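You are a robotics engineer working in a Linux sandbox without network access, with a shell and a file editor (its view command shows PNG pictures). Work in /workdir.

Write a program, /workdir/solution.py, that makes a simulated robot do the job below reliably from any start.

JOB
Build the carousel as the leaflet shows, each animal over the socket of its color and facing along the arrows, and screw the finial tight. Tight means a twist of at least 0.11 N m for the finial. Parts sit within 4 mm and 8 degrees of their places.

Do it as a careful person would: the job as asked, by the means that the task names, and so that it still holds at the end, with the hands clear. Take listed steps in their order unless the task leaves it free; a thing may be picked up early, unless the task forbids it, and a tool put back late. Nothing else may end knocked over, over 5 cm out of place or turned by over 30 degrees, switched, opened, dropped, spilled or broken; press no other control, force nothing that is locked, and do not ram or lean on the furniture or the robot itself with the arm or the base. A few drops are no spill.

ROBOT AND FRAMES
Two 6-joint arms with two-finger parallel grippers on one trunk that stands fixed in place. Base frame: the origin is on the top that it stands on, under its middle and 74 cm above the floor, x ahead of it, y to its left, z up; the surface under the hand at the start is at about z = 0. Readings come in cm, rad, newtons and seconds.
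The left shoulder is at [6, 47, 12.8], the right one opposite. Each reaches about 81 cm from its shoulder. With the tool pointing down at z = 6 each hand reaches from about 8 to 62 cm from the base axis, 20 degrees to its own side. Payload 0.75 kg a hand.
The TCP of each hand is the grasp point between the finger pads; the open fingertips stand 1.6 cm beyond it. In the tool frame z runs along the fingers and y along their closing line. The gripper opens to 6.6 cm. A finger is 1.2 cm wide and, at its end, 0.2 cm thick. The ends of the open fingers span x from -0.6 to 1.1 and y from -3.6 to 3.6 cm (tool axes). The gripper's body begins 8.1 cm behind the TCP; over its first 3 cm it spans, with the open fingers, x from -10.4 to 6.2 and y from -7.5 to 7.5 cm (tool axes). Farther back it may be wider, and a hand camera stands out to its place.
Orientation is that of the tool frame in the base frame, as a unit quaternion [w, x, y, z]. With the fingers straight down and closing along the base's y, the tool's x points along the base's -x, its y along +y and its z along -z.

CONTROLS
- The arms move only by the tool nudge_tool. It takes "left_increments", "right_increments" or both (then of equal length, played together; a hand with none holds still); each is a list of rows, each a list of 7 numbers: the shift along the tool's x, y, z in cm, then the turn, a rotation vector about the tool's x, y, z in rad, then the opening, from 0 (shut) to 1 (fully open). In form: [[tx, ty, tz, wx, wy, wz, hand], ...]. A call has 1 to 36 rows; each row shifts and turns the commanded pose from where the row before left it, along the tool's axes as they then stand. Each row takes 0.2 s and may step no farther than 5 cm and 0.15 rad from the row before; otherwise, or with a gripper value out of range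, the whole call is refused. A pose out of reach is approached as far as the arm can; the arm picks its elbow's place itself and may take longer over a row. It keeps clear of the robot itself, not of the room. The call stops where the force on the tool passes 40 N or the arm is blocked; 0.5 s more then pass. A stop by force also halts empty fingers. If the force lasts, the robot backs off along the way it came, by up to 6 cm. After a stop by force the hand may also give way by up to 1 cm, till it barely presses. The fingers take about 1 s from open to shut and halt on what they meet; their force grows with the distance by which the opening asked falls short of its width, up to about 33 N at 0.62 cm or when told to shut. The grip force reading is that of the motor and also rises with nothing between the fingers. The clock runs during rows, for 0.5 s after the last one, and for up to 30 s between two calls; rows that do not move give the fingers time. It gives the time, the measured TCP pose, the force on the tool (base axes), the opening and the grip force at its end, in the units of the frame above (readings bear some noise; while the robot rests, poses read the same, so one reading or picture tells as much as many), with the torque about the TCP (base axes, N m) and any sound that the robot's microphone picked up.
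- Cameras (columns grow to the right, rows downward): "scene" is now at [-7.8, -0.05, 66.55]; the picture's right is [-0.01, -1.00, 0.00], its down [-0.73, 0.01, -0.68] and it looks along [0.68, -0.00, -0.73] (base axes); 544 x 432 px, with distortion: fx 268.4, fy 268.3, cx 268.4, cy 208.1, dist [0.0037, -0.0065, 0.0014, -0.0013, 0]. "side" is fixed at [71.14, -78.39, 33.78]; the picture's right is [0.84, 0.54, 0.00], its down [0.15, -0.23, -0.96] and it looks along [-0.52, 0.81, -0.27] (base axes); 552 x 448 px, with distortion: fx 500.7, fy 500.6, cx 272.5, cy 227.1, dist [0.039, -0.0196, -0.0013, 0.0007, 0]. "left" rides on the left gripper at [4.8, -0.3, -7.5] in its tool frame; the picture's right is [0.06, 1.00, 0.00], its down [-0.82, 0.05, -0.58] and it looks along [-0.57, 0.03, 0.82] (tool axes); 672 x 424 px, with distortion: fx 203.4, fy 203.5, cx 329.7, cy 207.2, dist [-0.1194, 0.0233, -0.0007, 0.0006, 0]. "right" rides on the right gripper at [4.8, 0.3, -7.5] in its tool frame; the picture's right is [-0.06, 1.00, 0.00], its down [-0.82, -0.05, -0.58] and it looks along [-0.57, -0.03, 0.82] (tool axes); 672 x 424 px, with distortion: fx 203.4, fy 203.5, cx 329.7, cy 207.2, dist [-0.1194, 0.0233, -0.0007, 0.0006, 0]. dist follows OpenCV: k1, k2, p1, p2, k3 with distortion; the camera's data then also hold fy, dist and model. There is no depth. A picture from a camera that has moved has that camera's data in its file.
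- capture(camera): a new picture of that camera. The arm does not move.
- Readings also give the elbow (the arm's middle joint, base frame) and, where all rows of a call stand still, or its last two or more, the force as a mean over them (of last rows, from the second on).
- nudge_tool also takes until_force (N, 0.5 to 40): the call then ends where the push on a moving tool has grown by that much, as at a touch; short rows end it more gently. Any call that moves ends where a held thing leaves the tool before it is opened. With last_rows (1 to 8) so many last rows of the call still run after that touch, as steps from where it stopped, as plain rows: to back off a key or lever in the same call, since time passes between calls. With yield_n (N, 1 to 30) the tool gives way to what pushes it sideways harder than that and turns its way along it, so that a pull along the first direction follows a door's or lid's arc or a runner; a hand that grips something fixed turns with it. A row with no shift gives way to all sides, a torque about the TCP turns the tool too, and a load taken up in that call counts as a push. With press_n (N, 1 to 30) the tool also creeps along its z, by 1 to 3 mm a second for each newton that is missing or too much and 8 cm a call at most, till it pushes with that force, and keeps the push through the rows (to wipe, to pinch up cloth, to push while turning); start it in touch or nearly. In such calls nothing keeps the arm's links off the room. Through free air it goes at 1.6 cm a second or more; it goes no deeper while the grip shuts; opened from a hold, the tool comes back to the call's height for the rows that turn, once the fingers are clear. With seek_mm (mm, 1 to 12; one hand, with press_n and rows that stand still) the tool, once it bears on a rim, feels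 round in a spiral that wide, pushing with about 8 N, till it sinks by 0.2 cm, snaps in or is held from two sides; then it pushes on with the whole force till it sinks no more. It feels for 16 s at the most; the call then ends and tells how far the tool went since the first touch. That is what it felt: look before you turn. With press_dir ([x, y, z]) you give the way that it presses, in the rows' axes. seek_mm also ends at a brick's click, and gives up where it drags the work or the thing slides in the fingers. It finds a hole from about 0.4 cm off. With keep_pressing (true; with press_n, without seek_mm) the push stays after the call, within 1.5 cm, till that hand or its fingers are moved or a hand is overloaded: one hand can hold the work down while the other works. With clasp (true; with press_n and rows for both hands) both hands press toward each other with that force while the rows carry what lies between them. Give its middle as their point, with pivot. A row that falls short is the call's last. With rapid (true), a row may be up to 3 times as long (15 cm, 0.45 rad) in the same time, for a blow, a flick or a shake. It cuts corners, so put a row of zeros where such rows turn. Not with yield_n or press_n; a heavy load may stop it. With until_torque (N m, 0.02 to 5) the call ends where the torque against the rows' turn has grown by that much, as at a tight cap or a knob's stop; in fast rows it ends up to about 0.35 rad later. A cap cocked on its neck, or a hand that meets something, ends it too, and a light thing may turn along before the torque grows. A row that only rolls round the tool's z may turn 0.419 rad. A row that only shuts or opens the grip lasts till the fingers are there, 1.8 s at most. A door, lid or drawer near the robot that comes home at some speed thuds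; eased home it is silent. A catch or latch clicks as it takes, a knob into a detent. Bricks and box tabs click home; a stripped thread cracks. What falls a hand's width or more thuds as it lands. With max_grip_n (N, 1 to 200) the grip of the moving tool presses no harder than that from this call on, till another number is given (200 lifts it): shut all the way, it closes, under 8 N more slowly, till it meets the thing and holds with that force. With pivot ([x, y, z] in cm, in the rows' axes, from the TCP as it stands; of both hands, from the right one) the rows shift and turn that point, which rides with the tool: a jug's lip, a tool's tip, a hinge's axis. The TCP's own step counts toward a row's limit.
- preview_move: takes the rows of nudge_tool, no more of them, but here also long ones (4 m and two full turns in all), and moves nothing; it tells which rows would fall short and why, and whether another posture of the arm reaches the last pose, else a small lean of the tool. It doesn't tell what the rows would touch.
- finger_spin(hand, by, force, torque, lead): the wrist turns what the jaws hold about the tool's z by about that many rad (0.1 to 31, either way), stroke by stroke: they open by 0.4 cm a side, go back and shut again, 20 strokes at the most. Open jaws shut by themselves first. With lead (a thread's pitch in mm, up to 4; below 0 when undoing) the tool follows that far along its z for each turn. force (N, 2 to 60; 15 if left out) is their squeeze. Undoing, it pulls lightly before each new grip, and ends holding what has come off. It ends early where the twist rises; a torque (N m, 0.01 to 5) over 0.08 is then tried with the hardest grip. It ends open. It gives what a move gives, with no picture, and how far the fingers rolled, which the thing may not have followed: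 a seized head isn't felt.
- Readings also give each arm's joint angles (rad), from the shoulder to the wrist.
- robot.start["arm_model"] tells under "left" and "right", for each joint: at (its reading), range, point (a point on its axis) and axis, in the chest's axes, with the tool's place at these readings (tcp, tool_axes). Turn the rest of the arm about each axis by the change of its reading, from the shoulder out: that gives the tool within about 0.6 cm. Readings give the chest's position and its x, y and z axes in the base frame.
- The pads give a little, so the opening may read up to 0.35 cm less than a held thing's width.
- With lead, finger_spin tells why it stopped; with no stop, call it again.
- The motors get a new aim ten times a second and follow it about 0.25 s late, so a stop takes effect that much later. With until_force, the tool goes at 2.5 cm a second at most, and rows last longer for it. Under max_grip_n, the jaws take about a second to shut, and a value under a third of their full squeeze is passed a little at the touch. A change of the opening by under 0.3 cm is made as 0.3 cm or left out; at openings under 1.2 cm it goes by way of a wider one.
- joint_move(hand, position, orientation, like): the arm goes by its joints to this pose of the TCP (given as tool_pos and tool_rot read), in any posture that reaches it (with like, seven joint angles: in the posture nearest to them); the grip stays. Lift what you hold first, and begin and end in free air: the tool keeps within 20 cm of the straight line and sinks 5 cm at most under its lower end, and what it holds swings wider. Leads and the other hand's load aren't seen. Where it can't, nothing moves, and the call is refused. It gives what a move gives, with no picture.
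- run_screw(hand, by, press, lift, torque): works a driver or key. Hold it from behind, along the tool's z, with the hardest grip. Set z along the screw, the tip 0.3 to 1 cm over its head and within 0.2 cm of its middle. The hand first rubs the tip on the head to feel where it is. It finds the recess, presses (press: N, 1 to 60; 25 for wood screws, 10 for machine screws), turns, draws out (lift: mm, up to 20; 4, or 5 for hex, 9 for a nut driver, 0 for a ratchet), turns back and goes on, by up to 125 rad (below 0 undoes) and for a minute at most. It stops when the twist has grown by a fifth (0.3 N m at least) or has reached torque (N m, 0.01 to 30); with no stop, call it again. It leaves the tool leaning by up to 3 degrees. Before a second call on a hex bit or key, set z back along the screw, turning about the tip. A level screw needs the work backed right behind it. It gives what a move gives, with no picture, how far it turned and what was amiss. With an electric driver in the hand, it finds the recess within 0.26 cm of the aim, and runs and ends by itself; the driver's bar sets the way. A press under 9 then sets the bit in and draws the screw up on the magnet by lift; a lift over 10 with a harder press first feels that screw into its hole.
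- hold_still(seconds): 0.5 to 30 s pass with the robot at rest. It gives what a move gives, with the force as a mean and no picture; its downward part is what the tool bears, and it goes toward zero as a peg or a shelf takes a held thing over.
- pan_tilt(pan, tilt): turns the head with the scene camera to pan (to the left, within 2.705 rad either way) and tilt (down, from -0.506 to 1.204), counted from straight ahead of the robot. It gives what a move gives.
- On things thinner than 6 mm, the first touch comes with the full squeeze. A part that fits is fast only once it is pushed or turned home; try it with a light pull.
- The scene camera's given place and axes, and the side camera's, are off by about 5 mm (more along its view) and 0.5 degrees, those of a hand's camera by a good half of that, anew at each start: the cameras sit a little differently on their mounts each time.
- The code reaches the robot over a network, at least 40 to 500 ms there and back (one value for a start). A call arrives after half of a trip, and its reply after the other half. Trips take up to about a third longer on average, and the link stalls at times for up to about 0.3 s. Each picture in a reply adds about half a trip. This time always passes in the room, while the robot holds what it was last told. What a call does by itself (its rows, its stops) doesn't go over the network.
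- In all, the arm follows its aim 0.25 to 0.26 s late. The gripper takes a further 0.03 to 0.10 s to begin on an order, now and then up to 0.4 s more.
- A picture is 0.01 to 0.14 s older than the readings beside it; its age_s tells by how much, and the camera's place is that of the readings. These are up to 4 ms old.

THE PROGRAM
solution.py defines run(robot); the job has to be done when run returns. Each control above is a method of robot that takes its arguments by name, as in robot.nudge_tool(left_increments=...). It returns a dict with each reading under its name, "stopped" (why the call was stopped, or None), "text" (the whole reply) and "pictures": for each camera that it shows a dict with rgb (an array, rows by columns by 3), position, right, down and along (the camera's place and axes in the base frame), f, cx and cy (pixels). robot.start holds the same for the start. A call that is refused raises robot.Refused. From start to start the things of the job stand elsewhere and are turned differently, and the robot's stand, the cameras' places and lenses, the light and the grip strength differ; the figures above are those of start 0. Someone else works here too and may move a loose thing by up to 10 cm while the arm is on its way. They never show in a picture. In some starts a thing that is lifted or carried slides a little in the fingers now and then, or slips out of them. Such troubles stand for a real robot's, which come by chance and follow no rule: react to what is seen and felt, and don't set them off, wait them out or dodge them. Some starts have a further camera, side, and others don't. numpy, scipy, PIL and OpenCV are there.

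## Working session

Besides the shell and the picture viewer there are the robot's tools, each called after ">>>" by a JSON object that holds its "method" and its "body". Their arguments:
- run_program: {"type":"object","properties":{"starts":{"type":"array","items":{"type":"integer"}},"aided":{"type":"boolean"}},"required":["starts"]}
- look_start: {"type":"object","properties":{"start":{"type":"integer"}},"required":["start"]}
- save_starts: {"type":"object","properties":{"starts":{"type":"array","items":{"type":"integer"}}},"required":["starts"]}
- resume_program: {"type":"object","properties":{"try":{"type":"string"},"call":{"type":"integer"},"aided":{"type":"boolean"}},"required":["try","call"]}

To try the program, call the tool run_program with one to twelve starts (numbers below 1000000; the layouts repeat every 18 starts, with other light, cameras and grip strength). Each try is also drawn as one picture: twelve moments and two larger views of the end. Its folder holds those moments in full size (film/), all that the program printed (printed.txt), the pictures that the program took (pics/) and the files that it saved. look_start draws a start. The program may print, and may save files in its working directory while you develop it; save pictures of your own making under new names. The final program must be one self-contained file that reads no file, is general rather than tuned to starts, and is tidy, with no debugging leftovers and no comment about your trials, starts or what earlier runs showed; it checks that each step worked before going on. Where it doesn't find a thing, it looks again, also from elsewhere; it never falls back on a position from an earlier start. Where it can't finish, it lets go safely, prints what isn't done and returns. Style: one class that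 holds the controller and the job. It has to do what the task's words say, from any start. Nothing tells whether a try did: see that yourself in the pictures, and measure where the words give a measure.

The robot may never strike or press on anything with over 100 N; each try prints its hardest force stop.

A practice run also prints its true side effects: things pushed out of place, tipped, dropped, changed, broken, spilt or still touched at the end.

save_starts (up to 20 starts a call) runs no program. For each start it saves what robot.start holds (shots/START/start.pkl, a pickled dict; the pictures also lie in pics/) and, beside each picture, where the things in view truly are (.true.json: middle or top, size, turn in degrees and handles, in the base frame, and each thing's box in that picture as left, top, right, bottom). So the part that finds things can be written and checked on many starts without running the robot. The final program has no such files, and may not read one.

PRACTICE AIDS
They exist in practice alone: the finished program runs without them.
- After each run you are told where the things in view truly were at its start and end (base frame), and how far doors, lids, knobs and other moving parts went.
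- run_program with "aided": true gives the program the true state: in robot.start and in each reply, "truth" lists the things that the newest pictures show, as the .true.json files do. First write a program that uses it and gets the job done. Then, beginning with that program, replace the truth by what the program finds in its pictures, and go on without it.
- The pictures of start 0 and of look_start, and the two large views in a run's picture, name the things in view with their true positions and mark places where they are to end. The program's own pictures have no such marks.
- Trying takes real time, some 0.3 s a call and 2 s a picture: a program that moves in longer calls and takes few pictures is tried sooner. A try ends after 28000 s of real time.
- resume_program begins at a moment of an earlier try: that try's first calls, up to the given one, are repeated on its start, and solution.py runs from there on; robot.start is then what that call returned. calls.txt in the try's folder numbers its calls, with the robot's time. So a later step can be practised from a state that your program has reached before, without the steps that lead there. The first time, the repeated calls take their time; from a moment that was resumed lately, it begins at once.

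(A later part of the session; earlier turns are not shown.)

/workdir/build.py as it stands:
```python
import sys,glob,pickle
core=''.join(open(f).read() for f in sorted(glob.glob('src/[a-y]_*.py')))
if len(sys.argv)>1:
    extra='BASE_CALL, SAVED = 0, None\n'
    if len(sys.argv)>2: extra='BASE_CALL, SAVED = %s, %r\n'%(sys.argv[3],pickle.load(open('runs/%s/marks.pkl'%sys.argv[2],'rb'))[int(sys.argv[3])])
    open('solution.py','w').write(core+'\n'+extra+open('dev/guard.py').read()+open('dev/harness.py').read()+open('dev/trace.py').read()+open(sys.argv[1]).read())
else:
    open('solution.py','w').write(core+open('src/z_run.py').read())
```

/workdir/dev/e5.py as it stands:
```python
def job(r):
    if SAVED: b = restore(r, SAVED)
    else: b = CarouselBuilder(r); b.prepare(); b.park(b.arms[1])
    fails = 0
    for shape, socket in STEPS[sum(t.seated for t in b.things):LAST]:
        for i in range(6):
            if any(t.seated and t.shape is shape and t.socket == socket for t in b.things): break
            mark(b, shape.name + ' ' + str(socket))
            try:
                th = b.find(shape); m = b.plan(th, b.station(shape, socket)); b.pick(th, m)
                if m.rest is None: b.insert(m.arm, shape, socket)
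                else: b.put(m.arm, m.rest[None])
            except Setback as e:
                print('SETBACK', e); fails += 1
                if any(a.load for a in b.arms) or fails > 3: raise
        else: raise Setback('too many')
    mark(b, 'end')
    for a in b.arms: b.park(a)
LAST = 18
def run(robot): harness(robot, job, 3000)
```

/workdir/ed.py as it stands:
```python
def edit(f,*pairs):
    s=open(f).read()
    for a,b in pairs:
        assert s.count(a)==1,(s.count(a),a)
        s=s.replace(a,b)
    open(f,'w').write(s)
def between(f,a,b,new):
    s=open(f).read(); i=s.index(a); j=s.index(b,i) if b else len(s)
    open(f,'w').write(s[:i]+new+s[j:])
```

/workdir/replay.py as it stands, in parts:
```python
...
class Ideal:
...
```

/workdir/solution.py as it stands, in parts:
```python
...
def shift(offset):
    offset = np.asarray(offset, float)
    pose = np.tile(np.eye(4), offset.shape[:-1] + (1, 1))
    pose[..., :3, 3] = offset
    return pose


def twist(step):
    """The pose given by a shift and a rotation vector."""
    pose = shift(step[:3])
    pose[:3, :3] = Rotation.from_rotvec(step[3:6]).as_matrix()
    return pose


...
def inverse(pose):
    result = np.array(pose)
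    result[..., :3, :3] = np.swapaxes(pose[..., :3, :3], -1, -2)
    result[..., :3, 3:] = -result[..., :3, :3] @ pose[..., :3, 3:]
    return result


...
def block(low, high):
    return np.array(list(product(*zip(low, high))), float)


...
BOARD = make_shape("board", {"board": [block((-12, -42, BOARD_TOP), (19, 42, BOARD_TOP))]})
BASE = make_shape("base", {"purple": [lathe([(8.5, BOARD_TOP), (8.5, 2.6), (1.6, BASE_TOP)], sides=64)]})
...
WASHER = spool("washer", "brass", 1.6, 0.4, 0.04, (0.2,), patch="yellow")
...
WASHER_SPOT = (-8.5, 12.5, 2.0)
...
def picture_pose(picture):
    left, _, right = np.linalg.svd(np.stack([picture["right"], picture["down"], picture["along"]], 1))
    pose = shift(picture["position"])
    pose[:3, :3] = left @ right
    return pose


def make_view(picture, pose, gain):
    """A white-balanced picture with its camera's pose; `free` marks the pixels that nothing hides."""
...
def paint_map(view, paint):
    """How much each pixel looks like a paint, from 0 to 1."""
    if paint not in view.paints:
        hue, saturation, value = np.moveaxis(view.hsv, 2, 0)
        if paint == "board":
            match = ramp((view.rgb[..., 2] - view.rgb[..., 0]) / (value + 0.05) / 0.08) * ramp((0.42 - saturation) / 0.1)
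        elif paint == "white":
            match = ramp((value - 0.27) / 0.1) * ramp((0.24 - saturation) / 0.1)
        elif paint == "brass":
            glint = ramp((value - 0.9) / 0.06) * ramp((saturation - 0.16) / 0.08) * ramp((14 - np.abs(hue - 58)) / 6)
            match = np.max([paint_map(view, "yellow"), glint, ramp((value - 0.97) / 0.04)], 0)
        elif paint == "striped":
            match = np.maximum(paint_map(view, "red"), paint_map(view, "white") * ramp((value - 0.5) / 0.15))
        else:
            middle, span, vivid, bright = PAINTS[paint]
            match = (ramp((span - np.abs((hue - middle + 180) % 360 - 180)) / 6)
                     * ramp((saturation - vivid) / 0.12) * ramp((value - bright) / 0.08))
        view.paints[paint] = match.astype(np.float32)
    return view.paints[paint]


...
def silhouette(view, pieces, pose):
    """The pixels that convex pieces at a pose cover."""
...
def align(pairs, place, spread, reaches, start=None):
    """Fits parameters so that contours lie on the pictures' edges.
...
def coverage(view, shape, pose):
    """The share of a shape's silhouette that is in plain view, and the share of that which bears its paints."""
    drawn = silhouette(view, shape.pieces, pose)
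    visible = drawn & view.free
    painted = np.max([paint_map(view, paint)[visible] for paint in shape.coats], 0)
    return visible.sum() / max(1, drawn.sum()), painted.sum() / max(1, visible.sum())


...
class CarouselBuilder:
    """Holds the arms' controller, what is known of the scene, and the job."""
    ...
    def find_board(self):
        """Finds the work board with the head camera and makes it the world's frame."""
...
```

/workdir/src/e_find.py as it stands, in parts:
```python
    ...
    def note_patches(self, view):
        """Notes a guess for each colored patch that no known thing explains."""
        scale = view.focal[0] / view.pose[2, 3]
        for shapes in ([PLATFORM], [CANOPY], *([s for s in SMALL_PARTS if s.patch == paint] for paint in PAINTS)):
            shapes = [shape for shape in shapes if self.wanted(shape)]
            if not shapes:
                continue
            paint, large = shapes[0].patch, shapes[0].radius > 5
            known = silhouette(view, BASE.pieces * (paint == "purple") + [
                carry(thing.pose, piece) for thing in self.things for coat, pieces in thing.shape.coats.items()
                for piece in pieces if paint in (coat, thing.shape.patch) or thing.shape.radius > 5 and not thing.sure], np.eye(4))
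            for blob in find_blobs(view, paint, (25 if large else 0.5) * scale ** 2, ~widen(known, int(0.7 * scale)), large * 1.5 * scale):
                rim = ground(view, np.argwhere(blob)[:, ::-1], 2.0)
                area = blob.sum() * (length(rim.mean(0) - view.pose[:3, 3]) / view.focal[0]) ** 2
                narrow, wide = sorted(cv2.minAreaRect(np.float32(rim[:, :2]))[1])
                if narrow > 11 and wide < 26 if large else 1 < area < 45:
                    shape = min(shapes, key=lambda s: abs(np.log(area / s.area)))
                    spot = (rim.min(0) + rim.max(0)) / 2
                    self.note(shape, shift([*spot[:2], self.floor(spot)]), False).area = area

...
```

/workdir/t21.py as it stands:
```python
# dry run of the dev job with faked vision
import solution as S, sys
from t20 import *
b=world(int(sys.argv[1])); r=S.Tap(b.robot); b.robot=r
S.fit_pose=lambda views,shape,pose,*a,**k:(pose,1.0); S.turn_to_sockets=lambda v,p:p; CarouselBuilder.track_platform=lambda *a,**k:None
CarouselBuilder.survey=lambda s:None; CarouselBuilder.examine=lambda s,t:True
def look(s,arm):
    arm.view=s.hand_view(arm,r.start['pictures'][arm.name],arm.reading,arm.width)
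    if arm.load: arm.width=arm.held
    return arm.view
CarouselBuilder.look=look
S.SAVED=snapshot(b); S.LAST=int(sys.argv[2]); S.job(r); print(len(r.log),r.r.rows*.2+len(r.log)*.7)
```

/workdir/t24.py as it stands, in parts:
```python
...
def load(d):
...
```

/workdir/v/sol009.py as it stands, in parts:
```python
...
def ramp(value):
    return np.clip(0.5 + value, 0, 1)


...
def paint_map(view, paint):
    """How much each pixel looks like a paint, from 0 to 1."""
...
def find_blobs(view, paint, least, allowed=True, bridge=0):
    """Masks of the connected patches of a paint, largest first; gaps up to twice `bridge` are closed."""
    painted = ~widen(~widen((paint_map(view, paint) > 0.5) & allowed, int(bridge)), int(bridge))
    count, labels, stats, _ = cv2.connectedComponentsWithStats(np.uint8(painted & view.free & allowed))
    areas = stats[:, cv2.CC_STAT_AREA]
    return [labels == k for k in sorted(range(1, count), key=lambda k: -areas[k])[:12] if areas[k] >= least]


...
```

>>> {"method": "run_program", "body": {"starts": [0,4,9], "aided": true}}

```text
start 0: the program ran to its end; ended at 137 s after 86 calls; force stops 0; side effects: none; picture: runs/011_start0/film.png
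truly, at the start (base frame, cm): brass washer middle [26.0, 17.0, 2.2], turned -90.0 degrees; carousel platform middle [43.5, 26.5, 2.7], turned -70.0 degrees; column drum middle [51.8, 1.9, 3.0], turned 95.0 degrees; column drum middle [49.9, -2.6, 3.0], turned 5.0 degrees; striped canopy middle [40.7, -16.7, 3.3], turned 7.0 degrees; crown ring middle [54.5, -30.6, 1.2], turned 152.0 degrees; carousel pole middle [29.0, 41.0, 5.8], turned -90.0 degrees; short bead middle [24.3, -23.7, 1.8], turned -170.0 degrees; wooden duck middle [32.6, -35.2, 3.1], turned -50.0 degrees; carousel pole middle [35.0, 41.0, 5.8], turned -90.0 degrees; long bead middle [21.1, -7.0, 1.4], turned 125.0 degrees; wooden whale middle [29.5, 30.0, 2.8], turned 101.0 degrees; carousel pole middle [41.0, 41.0, 5.8], turned -90.0 degrees; short bead middle [46.8, -36.1, 1.8], turned -2.0 degrees; wooden rabbit middle [24.6, 39.3, 3.2], turned 97.0 degrees; carousel pole middle [47.0, 41.0, 5.8], turned -90.0 degrees
truly, at the end (base frame, cm): brass washer middle [26.0, 17.0, 2.2], turned -90.0 degrees; carousel platform middle [43.5, 26.5, 2.7], turned -70.0 degrees; column drum middle [51.8, 1.9, 3.0], turned 95.0 degrees; column drum middle [49.9, -2.6, 3.0], turned 5.0 degrees; striped canopy middle [40.7, -16.7, 3.3], turned 7.0 degrees; crown ring middle [54.5, -30.6, 1.2], turned 152.0 degrees; carousel pole middle [29.0, 41.0, 5.8], turned -90.0 degrees; short bead middle [24.3, -23.7, 1.8], turned -170.0 degrees; wooden duck middle [32.6, -35.2, 3.1], turned -50.0 degrees; carousel pole middle [35.0, 41.0, 5.8], turned -90.0 degrees; long bead middle [21.1, -7.0, 1.4], turned 125.0 degrees; wooden whale middle [29.5, 30.0, 2.8], turned 101.0 degrees; carousel pole middle [41.0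, 41.0, 5.8], turned -90.0 degrees; short bead middle [46.8, -36.1, 1.8], turned -2.0 degrees; wooden rabbit middle [24.6, 39.3, 3.2], turned 97.0 degrees; carousel pole middle [47.0, 41.0, 5.8], turned -90.0 degrees
-- washer None call 42 t 92.5
 examine 47 duck -> duck [-2.0 -39.8 1.4] lean 0
 examine 51 yellow drum -> yellow drum [15.5 -7.2 1.4] lean 0
SETBACK the washer is not in view
-- washer None call 59 t 116.3
SETBACK the washer is not in view
-- washer None call 68 t 123.1
SETBACK the washer is not in view
-- washer None call 77 t 130.0
SETBACK the washer is not in view
Traceback (most recent call last):
  File "solution.py", line 1498, in harness
    try: job(t)
         ~~~^^^
  File "solution.py", line 1550, in job
    th = b.find(shape); m = b.plan(th, b.station(shape, socket)); b.pick(th, m)
  File "solution.py", line 1298, in find
    raise Setback(f"the {shape.name} is not in view")
<run_path>.Setback: the washer is not in view
calls 86 clock 137.1 cpu 5

start 4: the program ran to its end; ended at 197 s after 103 calls; force stops 0; side effects: none; picture: runs/011_start4/film.png
truly, at the start (base frame, cm): brass washer middle [26.0, 17.0, 2.2], turned -90.0 degrees; carousel platform middle [43.5, 26.5, 2.7], turned -70.0 degrees; column drum middle [51.5, 1.5, 3.0], turned 163.0 degrees; column drum middle [49.2, 9.0, 3.0], turned -90.0 degrees; striped canopy middle [43.5, -17.5, 3.3], turned -90.0 degrees; crown ring middle [42.8, -32.8, 1.8], turned 177.0 degrees; carousel pole middle [29.0, 41.0, 5.8], turned -90.0 degrees; short bead middle [18.0, -9.4, 0.6], turned 19.0 degrees; wooden duck middle [30.7, -28.0, 3.1], turned 24.0 degrees; carousel pole middle [35.0, 41.0, 5.8], turned -90.0 degrees; long bead middle [26.2, -20.3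, 2.6], turned 179.0 degrees; wooden whale middle [18.0, 14.6, 1.6], turned -119.0 degrees; carousel pole middle [41.0, 41.0, 5.8], turned -90.0 degrees; short bead middle [37.7, -29.3, 1.8], turned 21.0 degrees; wooden rabbit middle [26.3, 50.2, 0.8], turned -177.0 degrees; carousel pole middle [47.0, 41.0, 5.8], turned -90.0 degrees
truly, at the end (base frame, cm): brass washer middle [34.4, 4.3, 3.6], turned -113.0 degrees; carousel platform middle [34.4, 4.3, 5.3], turned -179.0 degrees; column drum middle [51.5, 1.5, 3.0], turned 163.0 degrees; column drum middle [49.2, 9.0, 3.0], turned -90.0 degrees; striped canopy middle [43.5, -17.5, 3.3], turned -90.0 degrees; crown ring middle [42.8, -32.8, 1.8], turned 177.0 degrees; carousel pole middle [29.0, 41.0, 5.8], turned -90.0 degrees; short bead middle [18.0, -9.4, 0.6], turned 19.0 degrees; wooden duck middle [30.7, -28.0, 3.1], turned 24.0 degrees; carousel pole middle [35.0, 41.0, 5.8], turned -90.0 degrees; long bead middle [26.2, -20.3, 2.6], turned 179.0 degrees; wooden whale middle [18.0, 14.6, 1.6], turned -119.0 degrees; carousel pole middle [41.0, 41.0, 5.8], turned -90.0 degrees; short bead middle [37.7, -29.3, 1.8], turned 21.0 degrees; wooden rabbit middle [26.3, 50.2, 0.8], turned -177.0 degrees; carousel pole middle [47.0, 41.0, 5.8], turned -90.0 degrees
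-- washer None call 43 t 91.1
 examine 48 whale -> whale [-16.6 10.2 0.1] lean 0
 plan left cost 3.5 w 3.2 at [-8.5 12.5 2.0] lean 0 
  feel 56 [-2.8 0.5 0.5 -0.0 -10.7 0.0] sh 0.67 w 2.85
  feel 58 [-1.1 0.2 2.2 -0.0 0.4 -0.0] sh 0.71 w 2.85
  mouth [-2.1 0.4] sh 0.59
  feel 60 [-0.3 0.1 0.2 -0.0 1.1 -0.0] sh 0.70 w 2.85
  enter True [0.7 1.0 -2.9]2N [0.3 1.1 -6.1]1N [0.4 0.7 -9.5]4N
  release 74 [-0.08 0.08 5.03] F [1 -0 2]
  verify 77 [0.6 0.7 -3.6 -0.0 0.1 -1.2] sh 0.62 cov [1.00 0.63]
-- platform None call 77 t 147.1
 examine 82 platform -> platform [9.0 22.1 1.2] lean 0
 plan left cost 2.7 w 2.8 at [9.0 22.1 1.2] lean 0 
  feel 90 [0.6 0.9 0.4 -4.8 0.0 4.9] sh 0.71 w 2.73
  feel 93 [0.6 0.2 2.1 -0.2 3.9 0.5] sh 0.74 w 2.73
  mouth [-2.0 0.6] sh 0.63
  feel 95 [0.0 0.0 -0.0 0.0 -0.1 0.0] sh 0.74 w 2.73
  enter True [-0.6 0.8 -10.5]-2N [-0.8 1.4 -11.8]-2N
  release 100 [-0.25 -0.10 3.97] F [1 0 3]
Traceback (most recent call last):
  File "solution.py", line 1498, in harness
    try: job(t)
         ~~~^^^
  File "solution.py", line 1551, in job
    if m.rest is None: b.insert(m.arm, shape, socket)
                       ~~~~~~~~^^^^^^^^^^^^^^^^^^^^^^
  File "solution.py", line 1459, in insert
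    self.verify(arm, thing)
    ~~~~~~~~~~~^^^^^^^^^^^^
  File "solution.py", line 1524, in g
    r = f(b, *a, **k); after(b, r, x, *a, **k); return r
  File "solution.py", line 1465, in verify
    self.track_platform(view)
    ~~~~~~~~~~~~~~~~~~~^^^^^^
  File "solution.py", line 1524, in g
    r = f(b, *a, **k); after(b, r, x, *a, **k); return r
                       ~~~~~^^^^^^^^^^^^^^^^^^
  File "solution.py", line 1535, in <lambda>
    _wrap('track_platform', lambda b, r, y0, v, **k: abs(_yaw(b) - y0) > 0.7 and print('  yaw %.1f -> %.1f' % (y0, _yaw(b)), 'head' * (v.focal[0] > 240)), lambda b, v, **k: _yaw(b))
                                                                                                                             ~~~~~~~^~~~~~~~~~~~~~~~~~~~
TypeError: can't multiply sequence by non-int of type 'numpy.bool'
calls 103 clock 197.0 cpu 11

start 9: the program ran to its end; ended at 187 s after 101 calls; force stops 0; side effects: none; picture: runs/011_start9/film.png
truly, at the start (base frame, cm): brass washer middle [21.0, 12.0, 2.2], turned -90.0 degrees; carousel platform middle [38.5, 21.5, 2.7], turned -70.0 degrees; column drum middle [46.9, -7.2, 3.0], turned 162.0 degrees; column drum middle [44.1, 5.4, 3.0], turned -90.0 degrees; striped canopy middle [38.5, -22.5, 3.3], turned -90.0 degrees; crown ring middle [46.4, -40.3, 1.8], turned 48.0 degrees; carousel pole middle [24.0, 36.0, 5.8], turned -90.0 degrees; short bead middle [15.1, -9.9, 0.6], turned -91.0 degrees; wooden duck middle [28.6, -38.3, 3.1], turned -117.0 degrees; carousel pole middle [30.0, 36.0, 5.8], turned -90.0 degrees; long bead middle [17.7, -5.7, 2.6], turned -118.0 degrees; wooden whale middle [15.2, 1.8, 1.6], turned -52.0 degrees; carousel pole middle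 [36.0, 36.0, 5.8], turned -90.0 degrees; short bead middle [40.9, -33.9, 1.8], turned 91.0 degrees; wooden rabbit middle [21.7, 32.0, 3.2], turned 16.0 degrees; carousel pole middle [42.0, 36.0, 5.8], turned -90.0 degrees
truly, at the end (base frame, cm): brass washer middle [29.6, -0.6, 3.6], turned -178.0 degrees; carousel platform middle [29.5, -0.5, 5.3], turned -180.0 degrees; column drum middle [46.9, -7.2, 3.0], turned 162.0 degrees; column drum middle [44.1, 5.4, 3.0], turned -90.0 degrees; striped canopy middle [38.5, -22.5, 3.3], turned -90.0 degrees; crown ring middle [46.4, -40.3, 1.8], turned 48.0 degrees; carousel pole middle [24.0, 36.0, 5.8], turned -90.0 degrees; short bead middle [15.1, -9.9, 0.6], turned -91.0 degrees; wooden duck middle [28.6, -38.2, 3.1], turned -117.0 degrees; carousel pole middle [30.0, 36.0, 5.8], turned -90.0 degrees; long bead middle [17.7, -5.7, 2.6], turned -118.0 degrees; wooden whale middle [15.2, 1.8, 1.6], turned -52.0 degrees; carousel pole middle [36.0, 36.0, 5.8], turned -90.0 degrees; short bead middle [40.9, -33.9, 1.8], turned 91.0 degrees; wooden rabbit middle [21.7, 32.0, 3.2], turned 16.0 degrees; carousel pole middle [42.0, 36.0, 5.8], turned -90.0 degrees
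-- washer None call 42 t 84.9
 plan left cost 3.5 w 3.2 at [-8.5 12.5 2.0] lean 0 
  feel 57 [-0.0 0.5 -0.3 -0.1 -0.5 -0.0] sh 0.73 w 3.10
  feel 60 [0.1 0.3 0.2 0.0 -1.4 0.0] sh 0.78 w 3.10
  mouth [-2.1 1.5] sh 0.53
  feel 62 [0.0 0.0 0.0 0.0 -0.5 0.0] sh 0.78 w 3.10
  enter True [0.3 0.3 -4.7]1N [0.4 0.3 -9.5]-0N
  release 68 [-0.08 0.11 5.31] F [1 -2 3]
  verify 71 [-0.3 -0.4 -2.2 -0.0 -0.1 0.3] sh 0.69 cov [1.00 0.66]
-- platform None call 71 t 127.1
 examine 76 platform -> platform [9.0 22.1 1.2] lean 0
 plan left cost 2.7 w 2.8 at [9.0 22.1 1.2] lean 0 
  feel 84 [-0.2 0.7 -0.2 -0.1 0.3 -0.2] sh 0.72 w 2.95
  feel 87 [-0.1 0.1 0.2 -0.0 0.1 0.1] sh 0.71 w 2.95
  mouth [-1.4 1.5] sh 0.51
  feel 90 [0.0 0.0 0.0 0.1 -0.1 -0.0] sh 0.71 w 2.95
  enter True [-0.9 -0.5 -5.3]-0N [-0.3 -0.7 -7.1]0N
  release 98 [-0.04 0.06 4.04] F [1 -2 2]
Traceback (most recent call last):
  File "solution.py", line 1498, in harness
    try: job(t)
         ~~~^^^
  File "solution.py", line 1551, in job
    if m.rest is None: b.insert(m.arm, shape, socket)
                       ~~~~~~~~^^^^^^^^^^^^^^^^^^^^^^
  File "solution.py", line 1459, in insert
    self.verify(arm, thing)
    ~~~~~~~~~~~^^^^^^^^^^^^
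  File "solution.py", line 1524, in g
    r = f(b, *a, **k); after(b, r, x, *a, **k); return r
  File "solution.py", line 1465, in verify
    self.track_platform(view)
    ~~~~~~~~~~~~~~~~~~~^^^^^^
  File "solution.py", line 1524, in g
    r = f(b, *a, **k); after(b, r, x, *a, **k); return r
                       ~~~~~^^^^^^^^^^^^^^^^^^
  File "solution.py", line 1535, in <lambda>
    _wrap('track_platform', lambda b, r, y0, v, **k: abs(_yaw(b) - y0) > 0.7 and print('  yaw %.1f -> %.1f' % (y0, _yaw(b)), 'head' * (v.focal[0] > 240)), lambda b, v, **k: _yaw(b))
                                                                                                                             ~~~~~~~^~~~~~~~~~~~~~~~~~~~
TypeError: can't multiply sequence by non-int of type 'numpy.bool'
calls 101 clock 187.0 cpu 10
```

```bash
cd /workdir && sed -i "s/'head' \* (v.focal\[0\] > 240)/'head' * int(v.focal[0] > 240)/" dev/trace.py && python3 build.py dev/e5.py && cat > t26.py <<'E'
from solution import *; from replay import *; from dbg import *
ims=[]
for k in range(18):
    r=Ideal(k); b=CarouselBuilder(r); b.to_world=inverse(b.find_board()); p=r.start['pictures']['scene']
    v=make_view(p,b.to_world@picture_pose(p),b.head_gain); st=v.pose
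    step,_=align([(v,BOARD),(v,BASE)],lambda x:[inverse(st@twist(x))]*2,[.5]*3+[.01]*3,(8,5,3,2)); v.pose=st@twist(step)
    m=silhouette(v,WASHER.pieces,shift(WASHER_SPOT)); h=v.hsv[m]
    print(k,np.percentile(h,[25,50,75],axis=0).T.round(2).tolist(),np.round(coverage(v,WASHER,shift(WASHER_SPOT)),2))
from t24 import *
V=load('009_start0'); v=V[43]; m=silhouette(v,WASHER.pieces,shift(WASHER_SPOT)); h=v.hsv[m]; print(np.percentile(h,[25,50,75],axis=0).T.round(2).tolist(),coverage(v,WASHER,shift(WASHER_SPOT)))
m=silhouette(v,[block((-25,-20,0),(-15,20,0))],np.eye(4)); print('table',np.percentile(v.hsv[m],[5,50,95],axis=0).T.round(2).tolist())
E
python3 t26.py 2>&1 | sed 's/\(\.[0-9][0-9]\)[0-9]*/\1/g'
```

```text
0 [[50.85, 52.85, 54.66], [0.19, 0.27, 0.32], [0.7, 0.79, 0.84]] [1. 0.]
1 [[41.76, 42.38, 43.44], [0.54, 0.62, 0.68], [0.82, 0.99, 1.05]] [1.   0.82]
2 [[48.82, 50.08, 52.06], [0.41, 0.48, 0.53], [0.63, 0.77, 0.81]] [1.   0.27]
3 [[41.19, 41.9, 42.33], [0.5, 0.6, 0.66], [0.65, 0.81, 0.88]] [1.   0.72]
4 [[38.68, 39.26, 39.75], [0.52, 0.63, 0.71], [0.6, 0.76, 0.8]] [1.   0.74]
5 [[45.21, 46.48, 48.32], [0.47, 0.55, 0.6], [0.74, 0.87, 0.95]] [1.   0.68]
6 [[41.07, 41.48, 41.72], [0.52, 0.61, 0.67], [0.66, 0.78, 0.83]] [1.   0.74]
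7 [[50.15, 52.39, 56.04], [0.36, 0.44, 0.49], [0.7, 0.8, 0.87]] [1.   0.15]
8 [[39.32, 39.6, 39.83], [0.56, 0.64, 0.7], [0.75, 0.86, 0.91]] [1.   0.81]
9 [[40.52, 40.99, 41.48], [0.54, 0.63, 0.69], [0.69, 0.81, 0.85]] [1.   0.77]
10 [[40.6, 40.92, 41.26], [0.51, 0.62, 0.7], [0.66, 0.79, 0.84]] [1.   0.74]
11 [[44.71, 45.99, 47.14], [0.48, 0.59, 0.65], [0.7, 0.8, 0.83]] [1.   0.66]
12 [[41.98, 42.63, 43.31], [0.55, 0.62, 0.67], [0.86, 0.97, 1.05]] [1.   0.83]
13 [[40.43, 40.84, 41.04], [0.55, 0.64, 0.7], [0.72, 0.83, 0.87]] [1.   0.81]
14 [[52.82, 54.7, 58.74], [0.41, 0.5, 0.54], [0.66, 0.77, 0.8]] [1.   0.38]
15 [[44.47, 45.51, 47.46], [0.51, 0.59, 0.64], [0.73, 0.84, 0.89]] [1.   0.71]
16 [[43.75, 45.45, 49.06], [0.51, 0.59, 0.63], [0.85, 1.02, 1.09]] [1.   0.83]
17 [[44.43, 45.38, 47.31], [0.54, 0.6, 0.65], [0.84, 0.95, 1.01]] [1.  0.8]
[[50.21, 52.67, 54.33], [0.2, 0.29, 0.33], [0.72, 0.8, 0.85]] (np.float64(1.0), np.float64(0.0))
table [[36.42, 38.47, 40.29], [0.18, 0.18, 0.19], [0.72, 0.74, 0.76]]
```

```bash
cd /workdir && python3 - <<'E'
from ed import *
edit('src/c_vision.py',
('''            glint = ramp((value - 0.9) / 0.06) * ramp((saturation - 0.16) / 0.08) * ramp((14 - np.abs(hue - 58)) / 6)
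            match = np.max([paint_map(view, "yellow"), glint, ramp((value - 0.97) / 0.04)], 0)
''','''            glint = ramp((value - 0.55) / 0.1) * ramp((saturation - 0.15) / 0.08) * ramp((11 - np.abs(hue - 57)) / 4)
            match = np.max([paint_map(view, "yellow"), glint, view.picture["rgb"].min(2) > 245], 0)
'''))
edit('src/e_find.py',('''            for blob in find_blobs(view, paint, (25''','''            paint = "brass" if shapes[0] is WASHER else paint
            for blob in find_blobs(view, paint, (25'''))
E
python3 build.py dev/e5.py && python3 t26.py 2>&1 | sed 's/\(\.[0-9][0-9]\)[0-9]*/\1/g' | awk '{print $1,$(NF-1),$NF}' | tr '\n' ';'; timeout 500 python3 t21.py 0 5 | tail -3
```

```text
0 [1. 0.76];1 [1. 0.81];2 [1. 0.86];3 [1. 0.72];4 [1. 0.74];5 [1. 0.89];6 [1. 0.74];7 [1. 0.87];8 [1. 0.81];9 [1. 0.77];10 [1. 0.74];11 [1. 0.82];12 [1. 0.85];13 [1. 0.81];14 [1. 0.86];15 [1. 0.87];16 [1. 0.91];17 [1. 0.91];[[50.21, (np.float64(1.0), np.float64(0.76));table 0.74, 0.76]];  verify 151 [0.0 0.0 0.0 0.0 0.0 0.0] sh 1.00 cov [1.00 0.77]
-- end call 151 t 0.0
153 266.1
```

>>> {"method": "run_program", "body": {"starts": [0,4,9], "aided": true}}

```text
start 0: the program ran to its end; ended at 283 s after 154 calls; force stops 0; side effects: cr bead1 on the floor; cr washer is still touched; picture: runs/012_start0/film.png
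truly, at the start (base frame, cm): brass washer middle [26.0, 17.0, 2.2], turned -90.0 degrees; carousel platform middle [43.5, 26.5, 2.7], turned -70.0 degrees; column drum middle [51.8, 1.9, 3.0], turned 95.0 degrees; column drum middle [49.9, -2.6, 3.0], turned 5.0 degrees; striped canopy middle [40.7, -16.7, 3.3], turned 7.0 degrees; crown ring middle [54.5, -30.6, 1.2], turned 152.0 degrees; carousel pole middle [29.0, 41.0, 5.8], turned -90.0 degrees; short bead middle [24.3, -23.7, 1.8], turned -170.0 degrees; wooden duck middle [32.6, -35.2, 3.1], turned -50.0 degrees; carousel pole middle [35.0, 41.0, 5.8], turned -90.0 degrees; long bead middle [21.1, -7.0, 1.4], turned 125.0 degrees; wooden whale middle [29.5, 30.0, 2.8], turned 101.0 degrees; carousel pole middle [41.0, 41.0, 5.8], turned -90.0 degrees; short bead middle [46.8, -36.1, 1.8], turned -2.0 degrees; wooden rabbit middle [24.6, 39.3, 3.2], turned 97.0 degrees; carousel pole middle [47.0, 41.0, 5.8], turned -90.0 degrees
truly, at the end (base frame, cm): brass washer middle [34.6, 4.6, 22.0], turned -127.0 degrees; carousel platform middle [42.6, 26.9, 2.7], turned -69.0 degrees; column drum middle [51.0, 2.4, 3.0], turned 95.0 degrees; column drum middle [49.2, -2.1, 3.0], turned 6.0 degrees; striped canopy middle [40.3, -16.3, 3.3], turned 8.0 degrees; crown ring middle [54.5, -30.6, 1.1], turned 155.0 degrees; carousel pole middle [27.8, 41.2, 5.8], turned -90.0 degrees; short bead middle [23.5, -23.5, 1.8], turned -171.0 degrees; wooden duck middle [32.7, -35.0, 3.1], turned -53.0 degrees; carousel pole middle [33.8, 41.3, 5.8], turned -89.0 degrees; long bead middle [-9.2, -5.3, -72.6], turned -83.0 degrees; wooden whale middle [28.6, 30.3, 2.8], turned 98.0 degrees; carousel pole middle [39.8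, 41.4, 5.8], turned -89.0 degrees; short bead middle [46.7, -35.6, 1.8], turned -1.0 degrees; wooden rabbit middle [24.0, 39.7, 3.2], turned 97.0 degrees; carousel pole middle [45.8, 41.5, 5.8], turned -88.0 degrees
-- washer None call 42 t 93.3
 plan left cost 3.5 w 3.2 at [-8.5 12.5 2.0] lean 0 
  feel 50 [0.1 0.2 0.3 -0.0 -8.3 -0.0] sh 0.76 w 3.15
  feel 52 [1.7 -0.1 0.7 0.0 -19.2 0.1] sh 0.46 w 2.85
  mouth [-4.7 1.9] sh 0.26
  feel 54 [-1.0 -0.2 2.2 0.0 1.8 -0.1] sh 0.52 w 2.85
  enter False [-0.3 1.3 7.5]19N [-0.2 0.9 7.5]20N
  feel 67 [-3.7 0.1 4.0 -0.0 -1.9 0.0] sh 0.60 w 2.85
  mouth [-1.1 2.5] sh 0.25
  feel 69 [-1.2 0.0 1.8 -0.0 1.2 -0.0] sh 0.59 w 2.85
  enter False [1.0 -0.9 0.9]5N [1.9 -0.9 0.8]7N [0.2 -1.9 0.7]6N [0.2 0.1 0.9]6N [-0.9 -3.1 0.9]6N [-0.0 -1.5 0.7]6N [0.5 -3.2 0.6]7N
  feel 104 [-0.3 0.1 -0.0 -0.0 0.8 -0.0] sh 0.52 w 2.85
  mouth [-1.9 2.4] sh 0.30
  feel 106 [-0.1 -0.0 0.2 -0.0 -0.1 0.0] sh 0.58 w 2.85
  enter False [2.1 -2.1 0.8]7N [2.2 -0.6 0.7]8N [1.6 -0.1 0.7]8N [0.5 1.4 0.6]10N [-1.5 0.1 0.4]8N [-2.5 -1.2 0.6]6N [-2.0 -2.2 0.5]8N [-1.5 -2.0 0.5]7N [-0.0 -2.7 0.6]8N [0.8 -2.8 0.5]7N [2.0 -2.5 0.4]8N
SETBACK the washer does not go in
Traceback (most recent call last):
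  File "solution.py", line 1499, in harness
    try: job(t)
         ~~~^^^
  File "solution.py", line 1552, in job
    if m.rest is None: b.insert(m.arm, shape, socket)
                       ~~~~~~~~^^^^^^^^^^^^^^^^^^^^^^
  File "solution.py", line 1455, in insert
    raise Setback(f"the {shape.name} does not go in")
<run_path>.Setback: the washer does not go in
calls 154 clock 283.3 cpu 6

start 4: the program ran to its end; ended at 1773 s after 1094 calls; force stops 0; side effects: none; picture: runs/012_start4/film.png
truly, at the start (base frame, cm): brass washer middle [26.0, 17.0, 2.2], turned -90.0 degrees; carousel platform middle [43.5, 26.5, 2.7], turned -70.0 degrees; column drum middle [51.5, 1.5, 3.0], turned 163.0 degrees; column drum middle [49.2, 9.0, 3.0], turned -90.0 degrees; striped canopy middle [43.5, -17.5, 3.3], turned -90.0 degrees; crown ring middle [42.8, -32.8, 1.8], turned 177.0 degrees; carousel pole middle [29.0, 41.0, 5.8], turned -90.0 degrees; short bead middle [18.0, -9.4, 0.6], turned 19.0 degrees; wooden duck middle [30.7, -28.0, 3.1], turned 24.0 degrees; carousel pole middle [35.0, 41.0, 5.8], turned -90.0 degrees; long bead middle [26.2, -20.3, 2.6], turned 179.0 degrees; wooden whale middle [18.0, 14.6, 1.6], turned -119.0 degrees; carousel pole middle [41.0, 41.0, 5.8], turned -90.0 degrees; short bead middle [37.7, -29.3, 1.8], turned 21.0 degrees; wooden rabbit middle [26.3, 50.2, 0.8], turned -177.0 degrees; carousel pole middle [47.0, 41.0, 5.8], turned -90.0 degrees
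truly, at the end (base frame, cm): brass washer middle [34.5, 4.2, 3.6], turned -102.0 degrees; carousel platform middle [34.5, 4.3, 5.3], turned -161.0 degrees; column drum middle [34.5, 4.2, 8.6], turned -139.0 degrees; column drum middle [34.5, 4.2, 12.2], turned -37.0 degrees; striped canopy middle [34.5, 4.2, 16.1], turned -34.0 degrees; crown ring middle [34.5, 4.3, 18.8], turned -88.0 degrees; carousel pole middle [29.0, 2.6, 9.2], turned 127.0 degrees; short bead middle [35.3, 9.2, 5.2], turned 25.0 degrees; wooden duck middle [32.5, 9.8, 7.9], turned -160.0 degrees; carousel pole middle [36.3, -1.2, 9.2], turned -136.0 degrees; long bead middle [29.0, 2.5, 7.4], turned 80.0 degrees; wooden whale middle [29.0, 2.6, 10.4], turned -69.0 degrees; carousel pole middle [40.0, 6.2, 9.2], turned -83.0 degrees; short bead middle [36.3, -1.2, 6.6], turned 164.0 degrees; wooden rabbit middle [36.3, -1.2, 9.2], turned 16.0 degrees; carousel pole middle [32.6, 9.8, 9.2], turned -22.0 degrees
-- snail green call 898 t 1469.7
  yaw -163.2 -> -154.7 head
 plan left cost 1.2 w 1.6 at [-20.6 -15.7 0.1] lean 0 
  feel 913 [-0.4 0.5 0.2 0.1 0.1 0.1] sh 0.72 w 1.53
  feel 915 [-0.3 0.2 0.6 0.1 0.2 0.0] sh 0.68 w 1.53
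  mouth [0.6 -7.0] sh 0.93
  feel 917 [-0.3 0.1 0.2 0.1 0.7 0.0] sh 0.68 w 1.53
  enter True [0.2 0.6 -4.1]1N [1.2 1.6 -9.6]0N
  release 925 [5.18 2.11 8.90] F [2 -0 4]
  verify 928 [-3.9 1.9 -0.0 -0.4 0.6 -0.5] sh 0.79 cov [0.64 0.72]
-- whale blue call 928 t 1511.4
  yaw -154.7 -> -156.4 head
 plan right cost 1.3 w 1.6 at [-16.6 10.1 0.1] lean 0 
  feel 942 [0.9 0.4 -0.4 -0.0 -1.1 0.2] sh 0.82 w 1.56
  feel 945 [0.0 0.1 -0.3 -0.1 -0.2 0.0] sh 0.83 w 1.56
  yaw -156.4 -> -159.1 
  mouth [-0.9 -2.9] sh 0.81
  feel 947 [0.1 -0.1 0.1 0.0 0.4 -0.1] sh 0.78 w 1.56
  enter True [0.2 -0.8 -5.4]3N [0.2 -1.1 -9.4]2N
  release 954 [-5.57 -1.91 9.00] F [2 1 4]
  yaw -159.1 -> -161.0 
  verify 957 [1.2 -0.7 0.6 -0.0 -0.3 2.3] sh 0.81 cov [0.68 0.70]
-- canopy None call 957 t 1560.0
  yaw -161.0 -> -148.0 head
 plan right cost 1.2 w 2.6 at [9.0 -22.1 1.4] lean 0 
  feel 967 [-0.8 0.5 -1.0 0.1 0.3 -0.2] sh 0.72 w 2.55
  feel 969 [-3.6 0.0 3.3 0.2 0.4 -0.1] sh 0.73 w 2.52
  mouth [-0.1 -3.8] sh 0.53
  feel 972 [-0.0 -0.1 0.2 0.1 -0.1 0.1] sh 0.62 w 2.52
  enter False [0.1 -0.8 1.9]3N [0.6 -0.4 1.8]0N
  feel 988 [0.0 -0.0 0.1 0.3 -1.4 -0.0] sh 0.65 w 2.52
  mouth [-1.8 -3.6] sh 0.72
  feel 991 [0.0 0.1 -0.0 0.0 0.2 -0.1] sh 0.62 w 2.52
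  enter False [0.2 1.0 -5.9]-1N [0.4 1.2 -6.0]1N [2.1 -1.1 6.9]5N [-1.5 -0.1 -1.3]-1N [-0.5 0.3 -1.2]-1N [1.3 -1.0 6.9]3N [-0.1 -0.2 6.2]9N [-1.9 -1.5 -3.8]7N [-1.8 -1.5 -3.8]7N
  feel 1032 [-1.1 -0.1 1.8 0.1 6.5 0.2] sh 0.61 w 2.52
  mouth [-2.3 -2.7] sh 0.72
  feel 1035 [-0.2 0.1 0.1 0.0 0.4 -0.1] sh 0.60 w 2.52
  enter True [2.8 -0.3 1.9]2N [0.7 0.9 -2.7]1N [0.9 -0.3 -5.8]-5N [1.4 0.0 -7.1]-1N
  release 1059 [-0.05 -0.19 15.46] F [1 5 2]
  verify 1062 [-3.6 -2.1 1.5 -0.0 -0.5 1.1] sh 0.75 cov [0.61 0.91]
-- crown ring None call 1062 t 1725.7
 plan right cost 1.8 w 2.8 at [8.3 -37.4 1.4] lean 0 
  feel 1071 [-1.1 0.4 -0.4 0.0 0.0 0.0] sh 0.74 w 2.70
  feel 1073 [-0.6 -0.1 1.1 -0.0 -0.5 0.0] sh 0.70 w 2.70
  mouth [-0.4 -3.2] sh 0.63
  feel 1078 [-0.2 0.1 0.3 0.1 -0.2 0.0] sh 0.80 w 2.70
  enter True [0.3 -1.6 0.4]0N [-0.9 0.2 -3.4]0N [-0.7 0.6 -7.1]2N
  release 1089 [-0.03 -0.18 19.54] F [4 10 6]
  verify 1092 [-2.7 -2.2 -1.4 0.0 -0.1 0.3] sh 0.69 cov [1.00 0.75]
-- end call 1092 t 1765.9
calls 1094 clock 1773.3 cpu 51

start 9: the program ran to its end; ended at 943 s after 587 calls; force stops 0; side effects: none; picture: runs/012_start9/film.png
truly, at the start (base frame, cm): brass washer middle [21.0, 12.0, 2.2], turned -90.0 degrees; carousel platform middle [38.5, 21.5, 2.7], turned -70.0 degrees; column drum middle [46.9, -7.2, 3.0], turned 162.0 degrees; column drum middle [44.1, 5.4, 3.0], turned -90.0 degrees; striped canopy middle [38.5, -22.5, 3.3], turned -90.0 degrees; crown ring middle [46.4, -40.3, 1.8], turned 48.0 degrees; carousel pole middle [24.0, 36.0, 5.8], turned -90.0 degrees; short bead middle [15.1, -9.9, 0.6], turned -91.0 degrees; wooden duck middle [28.6, -38.3, 3.1], turned -117.0 degrees; carousel pole middle [30.0, 36.0, 5.8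], turned -90.0 degrees; long bead middle [17.7, -5.7, 2.6], turned -118.0 degrees; wooden whale middle [15.2, 1.8, 1.6], turned -52.0 degrees; carousel pole middle [36.0, 36.0, 5.8], turned -90.0 degrees; short bead middle [40.9, -33.9, 1.8], turned 91.0 degrees; wooden rabbit middle [21.7, 32.0, 3.2], turned 16.0 degrees; carousel pole middle [42.0, 36.0, 5.8], turned -90.0 degrees
truly, at the end (base frame, cm): brass washer middle [29.5, -0.8, 3.6], turned 179.0 degrees; carousel platform middle [29.5, -0.8, 5.3], turned 178.0 degrees; column drum middle [29.5, -0.8, 8.6], turned -162.0 degrees; column drum middle [29.5, -0.8, 12.2], turned -42.0 degrees; striped canopy middle [38.5, -22.5, 3.3], turned -90.0 degrees; crown ring middle [46.4, -40.3, 1.8], turned 48.0 degrees; carousel pole middle [23.7, -0.6, 9.2], turned -2.0 degrees; short bead middle [29.7, 5.0, 6.6], turned -9.0 degrees; wooden duck middle [29.6, 5.1, 9.1], turned -173.0 degrees; carousel pole middle [27.4, -2.5, 5.0], turned -96.0 degrees; long bead middle [35.2, -1.0, 7.4], turned -179.0 degrees; wooden whale middle [15.2, 1.8, 1.6], turned -52.0 degrees; carousel pole middle [35.3, -1.0, 9.2], turned -100.0 degrees; short bead middle [28.5, -3.5, 5.5], turned -23.0 degrees; wooden rabbit middle [30.4, -3.7, 6.6], turned 0.0 degrees; carousel pole middle [29.7, 5.1, 9.2], turned -39.0 degrees
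3N [-0.6 1.0 -9.1]2N
  release 500 [0.13 -5.49 7.14] F [0 -2 4]
  verify 503 [-0.0 2.8 -8.6 0.0 0.1 0.5] sh 0.76 cov [0.58 0.81]
-- duck yellow call 503 t 824.1
 examine 509 duck -> duck [-0.9 -37.8 1.1] lean 0
 examine 513 snail -> snail [-7.1 -41.6 1.1] lean 0
 plan right cost 1.8 w 1.6 at [-0.9 -37.8 1.1] lean 0 
  feel 524 [-1.1 0.6 -0.9 -0.2 1.8 0.4] sh 0.83 w 1.54
  feel 527 [-0.1 0.2 0.1 -0.0 0.4 0.1] sh 0.68 w 1.54
  mouth [-0.9 -4.0] sh 0.78
  feel 531 [-0.0 -0.0 0.1 -0.1 0.3 0.0] sh 0.78 w 1.54
  enter False [0.1 -0.7 -0.9]3N [0.2 0.7 -1.8]1N
  feel 546 [-0.0 -0.0 0.1 0.0 0.4 0.0] sh 0.72 w 1.54
  mouth [-0.3 -4.4] sh 0.82
  feel 549 [-0.0 -0.0 0.1 -0.1 0.4 0.0] sh 0.78 w 1.54
  enter True [0.8 -0.2 -2.5]2N [0.7 -0.9 -4.9]0N [0.7 -0.2 -6.5]1N [-1.2 -0.7 -3.7]-3N [-1.2 -0.3 -7.4]-3N
  release 562 [0.74 5.96 9.33] F [-0 -1 11]
  verify 565 [-2.1 2.4 1.2 -0.4 -0.0 5.4] sh 0.86 cov [0.50 0.97]
-- snail green call 565 t 918.5
 plan right cost 1.6 w 1.6 at [-7.1 -41.6 1.1] lean 0 
SETBACK the right arm stopped: short of its goal
-- snail green call 572 t 931.6
 plan right cost 1.6 w 1.6 at [-7.1 -41.6 1.1] lean 0 
SETBACK the right arm stopped: short of its goal
-- snail green call 581 t 938.5
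  yaw -178.5 -> -179.2 head
 plan right cost 1.6 w 1.6 at [-7.1 -41.6 1.1] lean 0 
SETBACK the right arm stopped: short of its goal
Traceback (most recent call last):
  File "solution.py", line 1499, in harness
    try: job(t)
         ~~~^^^
  File "solution.py", line 1551, in job
    th = b.find(shape); m = b.plan(th, b.station(shape, socket)); b.pick(th, m)
                                                                  ~~~~~~^^^^^^^
  File "solution.py", line 1314, in pick
    self.slide(arm, tool, tolerance=0.13)
    ~~~~~~~~~~^^^^^^^^^^^^^^^^^^^^^^^^^^^
  File "solution.py", line 812, in slide
    self.glide(arm, self.line(arm, goal), speed)
    ~~~~~~~~~~^^^^^^^^^^^^^^^^^^^^^^^^^^^^^^^^^^
  File "solution.py", line 796, in glide
    self.drive(arm, commands, speed, rests)
    ~~~~~~~~~~^^^^^^^^^^^^^^^^^^^^^^^^^^^^^
  File "solution.py", line 773, in drive
    self.play(arm, np.vstack([waypoints[1:], np.tile(corners[-1], (rests, 1))]), **options)
    ~~~~~~~~~^^^^^^^^^^^^^^^^^^^^^^^^^^^^^^^^^^^^^^^^^^^^^^^^^^^^^^^^^^^^^^^^^^^^^^^^^^^^^^
  File "solution.py", line 785, in play
    raise Setback(f"the {arm.name} arm stopped: {reply['stopped'] or 'short of its goal'}")
<run_path>.Setback: the right arm stopped: short of its goal
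calls 587 clock 942.9 cpu 39
```

```bash
cd /workdir && sed -n 1,150p runs/012_start4/printed.txt | cut -c1-230 | awk '!/feel/ || $10<0.55 || /[0-9][0-9]\.[0-9]/'
```

```text
-- washer None call 43 t 92.0
 examine 48 whale -> whale [-16.6 10.1 0.1] lean 0
 plan left cost 3.5 w 3.2 at [-8.5 12.5 2.0] lean 0 
  feel 60 [1.4 0.3 1.4 -0.0 -10.2 -0.0] sh 0.62 w 2.88
  mouth [-2.2 1.1] sh 0.58
  enter True [0.9 -1.0 -1.7]3N [0.9 0.1 -3.8]1N [0.9 -0.0 -7.7]0N
  release 74 [-0.09 0.04 5.32] F [0 -2 3]
  verify 77 [0.4 0.6 -4.7 0.0 0.1 0.6] sh 0.57 cov [1.00 0.59]
-- platform None call 77 t 145.6
 examine 82 platform -> platform [8.9 22.1 1.2] lean 0
 plan left cost 2.7 w 2.8 at [8.9 22.1 1.2] lean 0 
  mouth [-1.3 0.4] sh 0.66
  enter True [0.1 -1.3 -0.1]6N [0.3 -0.4 -7.6]-3N [0.6 -0.8 -8.9]4N
  release 104 [-0.05 -0.21 4.26] F [-4 7 7]
  verify 107 [0.6 1.7 0.7 0.1 0.1 -0.0] sh 0.72 cov [0.61 0.89]
-- teal drum None call 107 t 202.3
 examine 112 teal drum -> teal drum [16.9 -2.9 1.2] lean 0
 examine 116 duck -> yellow drum [14.6 4.7 1.3] lean 0
 plan left cost 2.4 w 3.0 at [16.9 -2.9 1.2] lean 0 
  mouth [-1.3 -1.3] sh 0.50
  enter True [0.2 -0.7 -7.5]1N [0.1 -0.7 -11.4]1N
  release 141 [-0.09 -0.20 10.17] F [-0 -0 3]
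  verify 144 [1.2 -2.8 -1.8 -0.2 -1.2 -0.6] sh 0.60 cov [1.00 0.65]
-- yellow drum None call 144 t 256.9
 plan left cost 1.7 w 3.0 at [14.6 4.7 1.3] lean 0 
SETBACK the yellow drum is no longer where it was
-- yellow drum None call 148 t 269.4
 examine 154 duck -> duck [-3.9 -32.5 1.3] lean 0
 examine 159 duck -> yellow drum [6.1 9.5 1.3] lean 0
 plan left cost 1.7 w 3.0 at [6.1 9.5 1.3] lean 0 
  mouth [-0.9 -2.8] sh 0.61
  enter True [0.2 0.2 -6.1]2N [0.2 0.3 -8.1]3N
  release 177 [-0.07 -0.26 10.47] F [-1 0 4]
  verify 180 [0.1 -2.7 0.4 0.2 -0.0 -1.5] sh 0.62 cov [0.64 0.80]
-- pole blue call 180 t 329.0
 examine 185 rabbit -> rabbit [-8.2 43.9 0.8] lean 90
 plan left cost 0.9 w 0.8 at [-5.5 36.5 1.2] lean 0 
  feel 192 [-0.9 -0.2 -0.1 -0.1 -7.8 -0.1] sh 0.40 w 0.69
  mouth [-0.8 -2.6] sh 0.82
  enter False [1.5 -1.7 -1.1]9N [1.1 -1.0 -0.8]8N
  yaw 179.8 -> -179.4 
  mouth [-0.9 -1.9] sh 0.78
  enter False [-1.0 -1.5 -1.2]8N [2.7 -1.1 -0.9]7N [-3.0 0.1 -1.4]8N [2.4 -0.2 -0.7]6N [-1.2 -0.4 -1.4]7N [0.7 -0.2 -1.3]8N [-1.9 -0.2 -1.7]6N
  yaw -179.4 -> -177.9 
  mouth [-0.7 -2.0] sh 0.80
  enter True [0.8 0.5 -8.3]1N [0.1 1.5 -13.1]1N
  release 261 [-5.75 -0.50 4.72] F [7 -7 -2]
  yaw -177.9 -> -176.0 
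  verify 264 [3.0 -0.3 0.7 0.0 -0.4 -0.1] sh 0.67 cov [0.99 0.70]
-- pole pink call 264 t 456.4
 plan left cost 1.0 w 0.8 at [0.5 36.5 1.2] lean 0 
  mouth [-0.5 -2.1] sh 0.83
  enter False [-0.4 0.2 -1.9]4N [-0.8 2.3 -0.5]3N
  yaw -175.8 -> -174.6 
  mouth [-1.1 -1.1] sh 0.83
  enter True [0.2 -0.3 -3.2]2N [-0.1 -0.0 -8.1]2N
  release 310 [0.53 -5.83 4.61] F [3 -14 -1]
  yaw -174.6 -> -173.7 
  verify 313 [0.7 -2.1 -0.7 -0.4 -1.3 -0.2] sh 0.75 cov [1.00 0.81]
-- pole green call 313 t 526.1
 plan left cost 0.9 w 0.8 at [6.5 36.5 1.2] lean 0 
  mouth [-0.8 -2.1] sh 0.86
  enter False [-1.3 0.1 -1.7]6N [-2.2 1.2 -1.1]3N
  mouth [-1.3 -1.9] sh 0.84
  enter False [1.3 0.0 -1.4]6N [1.0 0.5 -1.3]5N [-1.5 0.6 -1.4]6N [-0.6 0.5 -1.1]5N [-1.2 -1.0 -1.2]6N [-0.8 0.3 -1.5]5N [-0.8 -0.8 -1.3]4N
  mouth [-1.8 -2.0] sh 0.84
  enter True [0.9 1.7 -8.5]-0N [0.1 2.4 -11.4]1N
  release 390 [5.64 0.62 4.62] F [9 -6 -0]
  yaw -173.0 -> -171.9 
  verify 393 [2.7 -2.1 0.4 -0.1 -0.5 -0.2] sh 0.72 cov [1.00 0.82]
-- pole yellow call 393 t 652.3
 plan left cost 0.9 w 0.8 at [12.5 36.5 1.2] lean 0 
  mouth [-1.6 -2.3] sh 0.94
  enter True [-0.2 0.6 -5.1]4N [-0.8 0.5 -7.8]3N
  release 410 [-0.95 5.50 4.74] F [3 -9 -1]
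  yaw -172.1 -> -170.0 
  verify 413 [1.1 -2.6 -0.7 -0.6 -1.0 -0.1] sh 0.78 cov [1.00 0.74]
-- short bead yellow call 413 t 682.1
  yaw -170.0 -> -168.6 head
 examine 419 short bead -> short bead [-16.5 -13.9 0.1] lean 0
 plan left cost 2.2 w 1.9 at [-16.5 -13.9 0.1] lean 0 
  yaw -168.6 -> -170.4 
  mouth [-1.5 -1.8] sh 0.68
  enter True [1.3 -1.7 -6.2]2N [1.3 -1.8 -7.8]4N
  release 446 [-0.50 5.31 6.66] F [2 -4 9]
  yaw -170.4 -> -165.1 
  verify 449 [0.0 0.0 0.0 0.0 0.0 0.0] sh 0.00 cov [0.17 0.00]
-- short bead pink call 449 t 744.4
 examine 455 short bead -> short bead [3.1 -33.9 1.3] lean 0
 examine 459 canopy -> canopy [9.0 -22.1 1.4] lean 0
 examine 463 crown ring -> crown ring [8.3 -37.4 1.4] lean 0
 plan right cost 2.2 w 1.9 at [3.1 -33.9 1.3] lean 0 
  mouth [-0.7 -4.0] sh 0.74
  enter False [0.1 -1.9 -1.0]3N [0.2 -1.7 -0.7]4N
  mouth [-1.2 -2.8] sh 0.79
  feel 492 [0.1 -0.1 -0.1 -0.0 0.4 -0.0] sh 0.51 w 1.77
  enter True [0.3 -1.4 -7.8]1N [0.1 -1.6 -12.2]-1N
  release 500 [1.43 -5.22 8.15] F [1 1 3]
  verify 503 [-1.8 0.7 -0.4 0.1 -0.0 -0.5] sh 0.84 cov [0.11 0.71]
-- long bead green call 503 t 833.9
  yaw -164.4 -> -162.8 head
 examine 508 long bead -> long bead [20.1 -43.0 0.3] lean 0
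 plan right cost 2.3 w 1.9 at [20.1 -43.0 0.3] lean 0 
  mouth [-1.2 -4.2] sh 0.78
  enter False [-0.4 1.0 0.2]3N [0.0 -0.6 -1.0]3N
  mouth [-1.1 -4.4] sh 0.73
```

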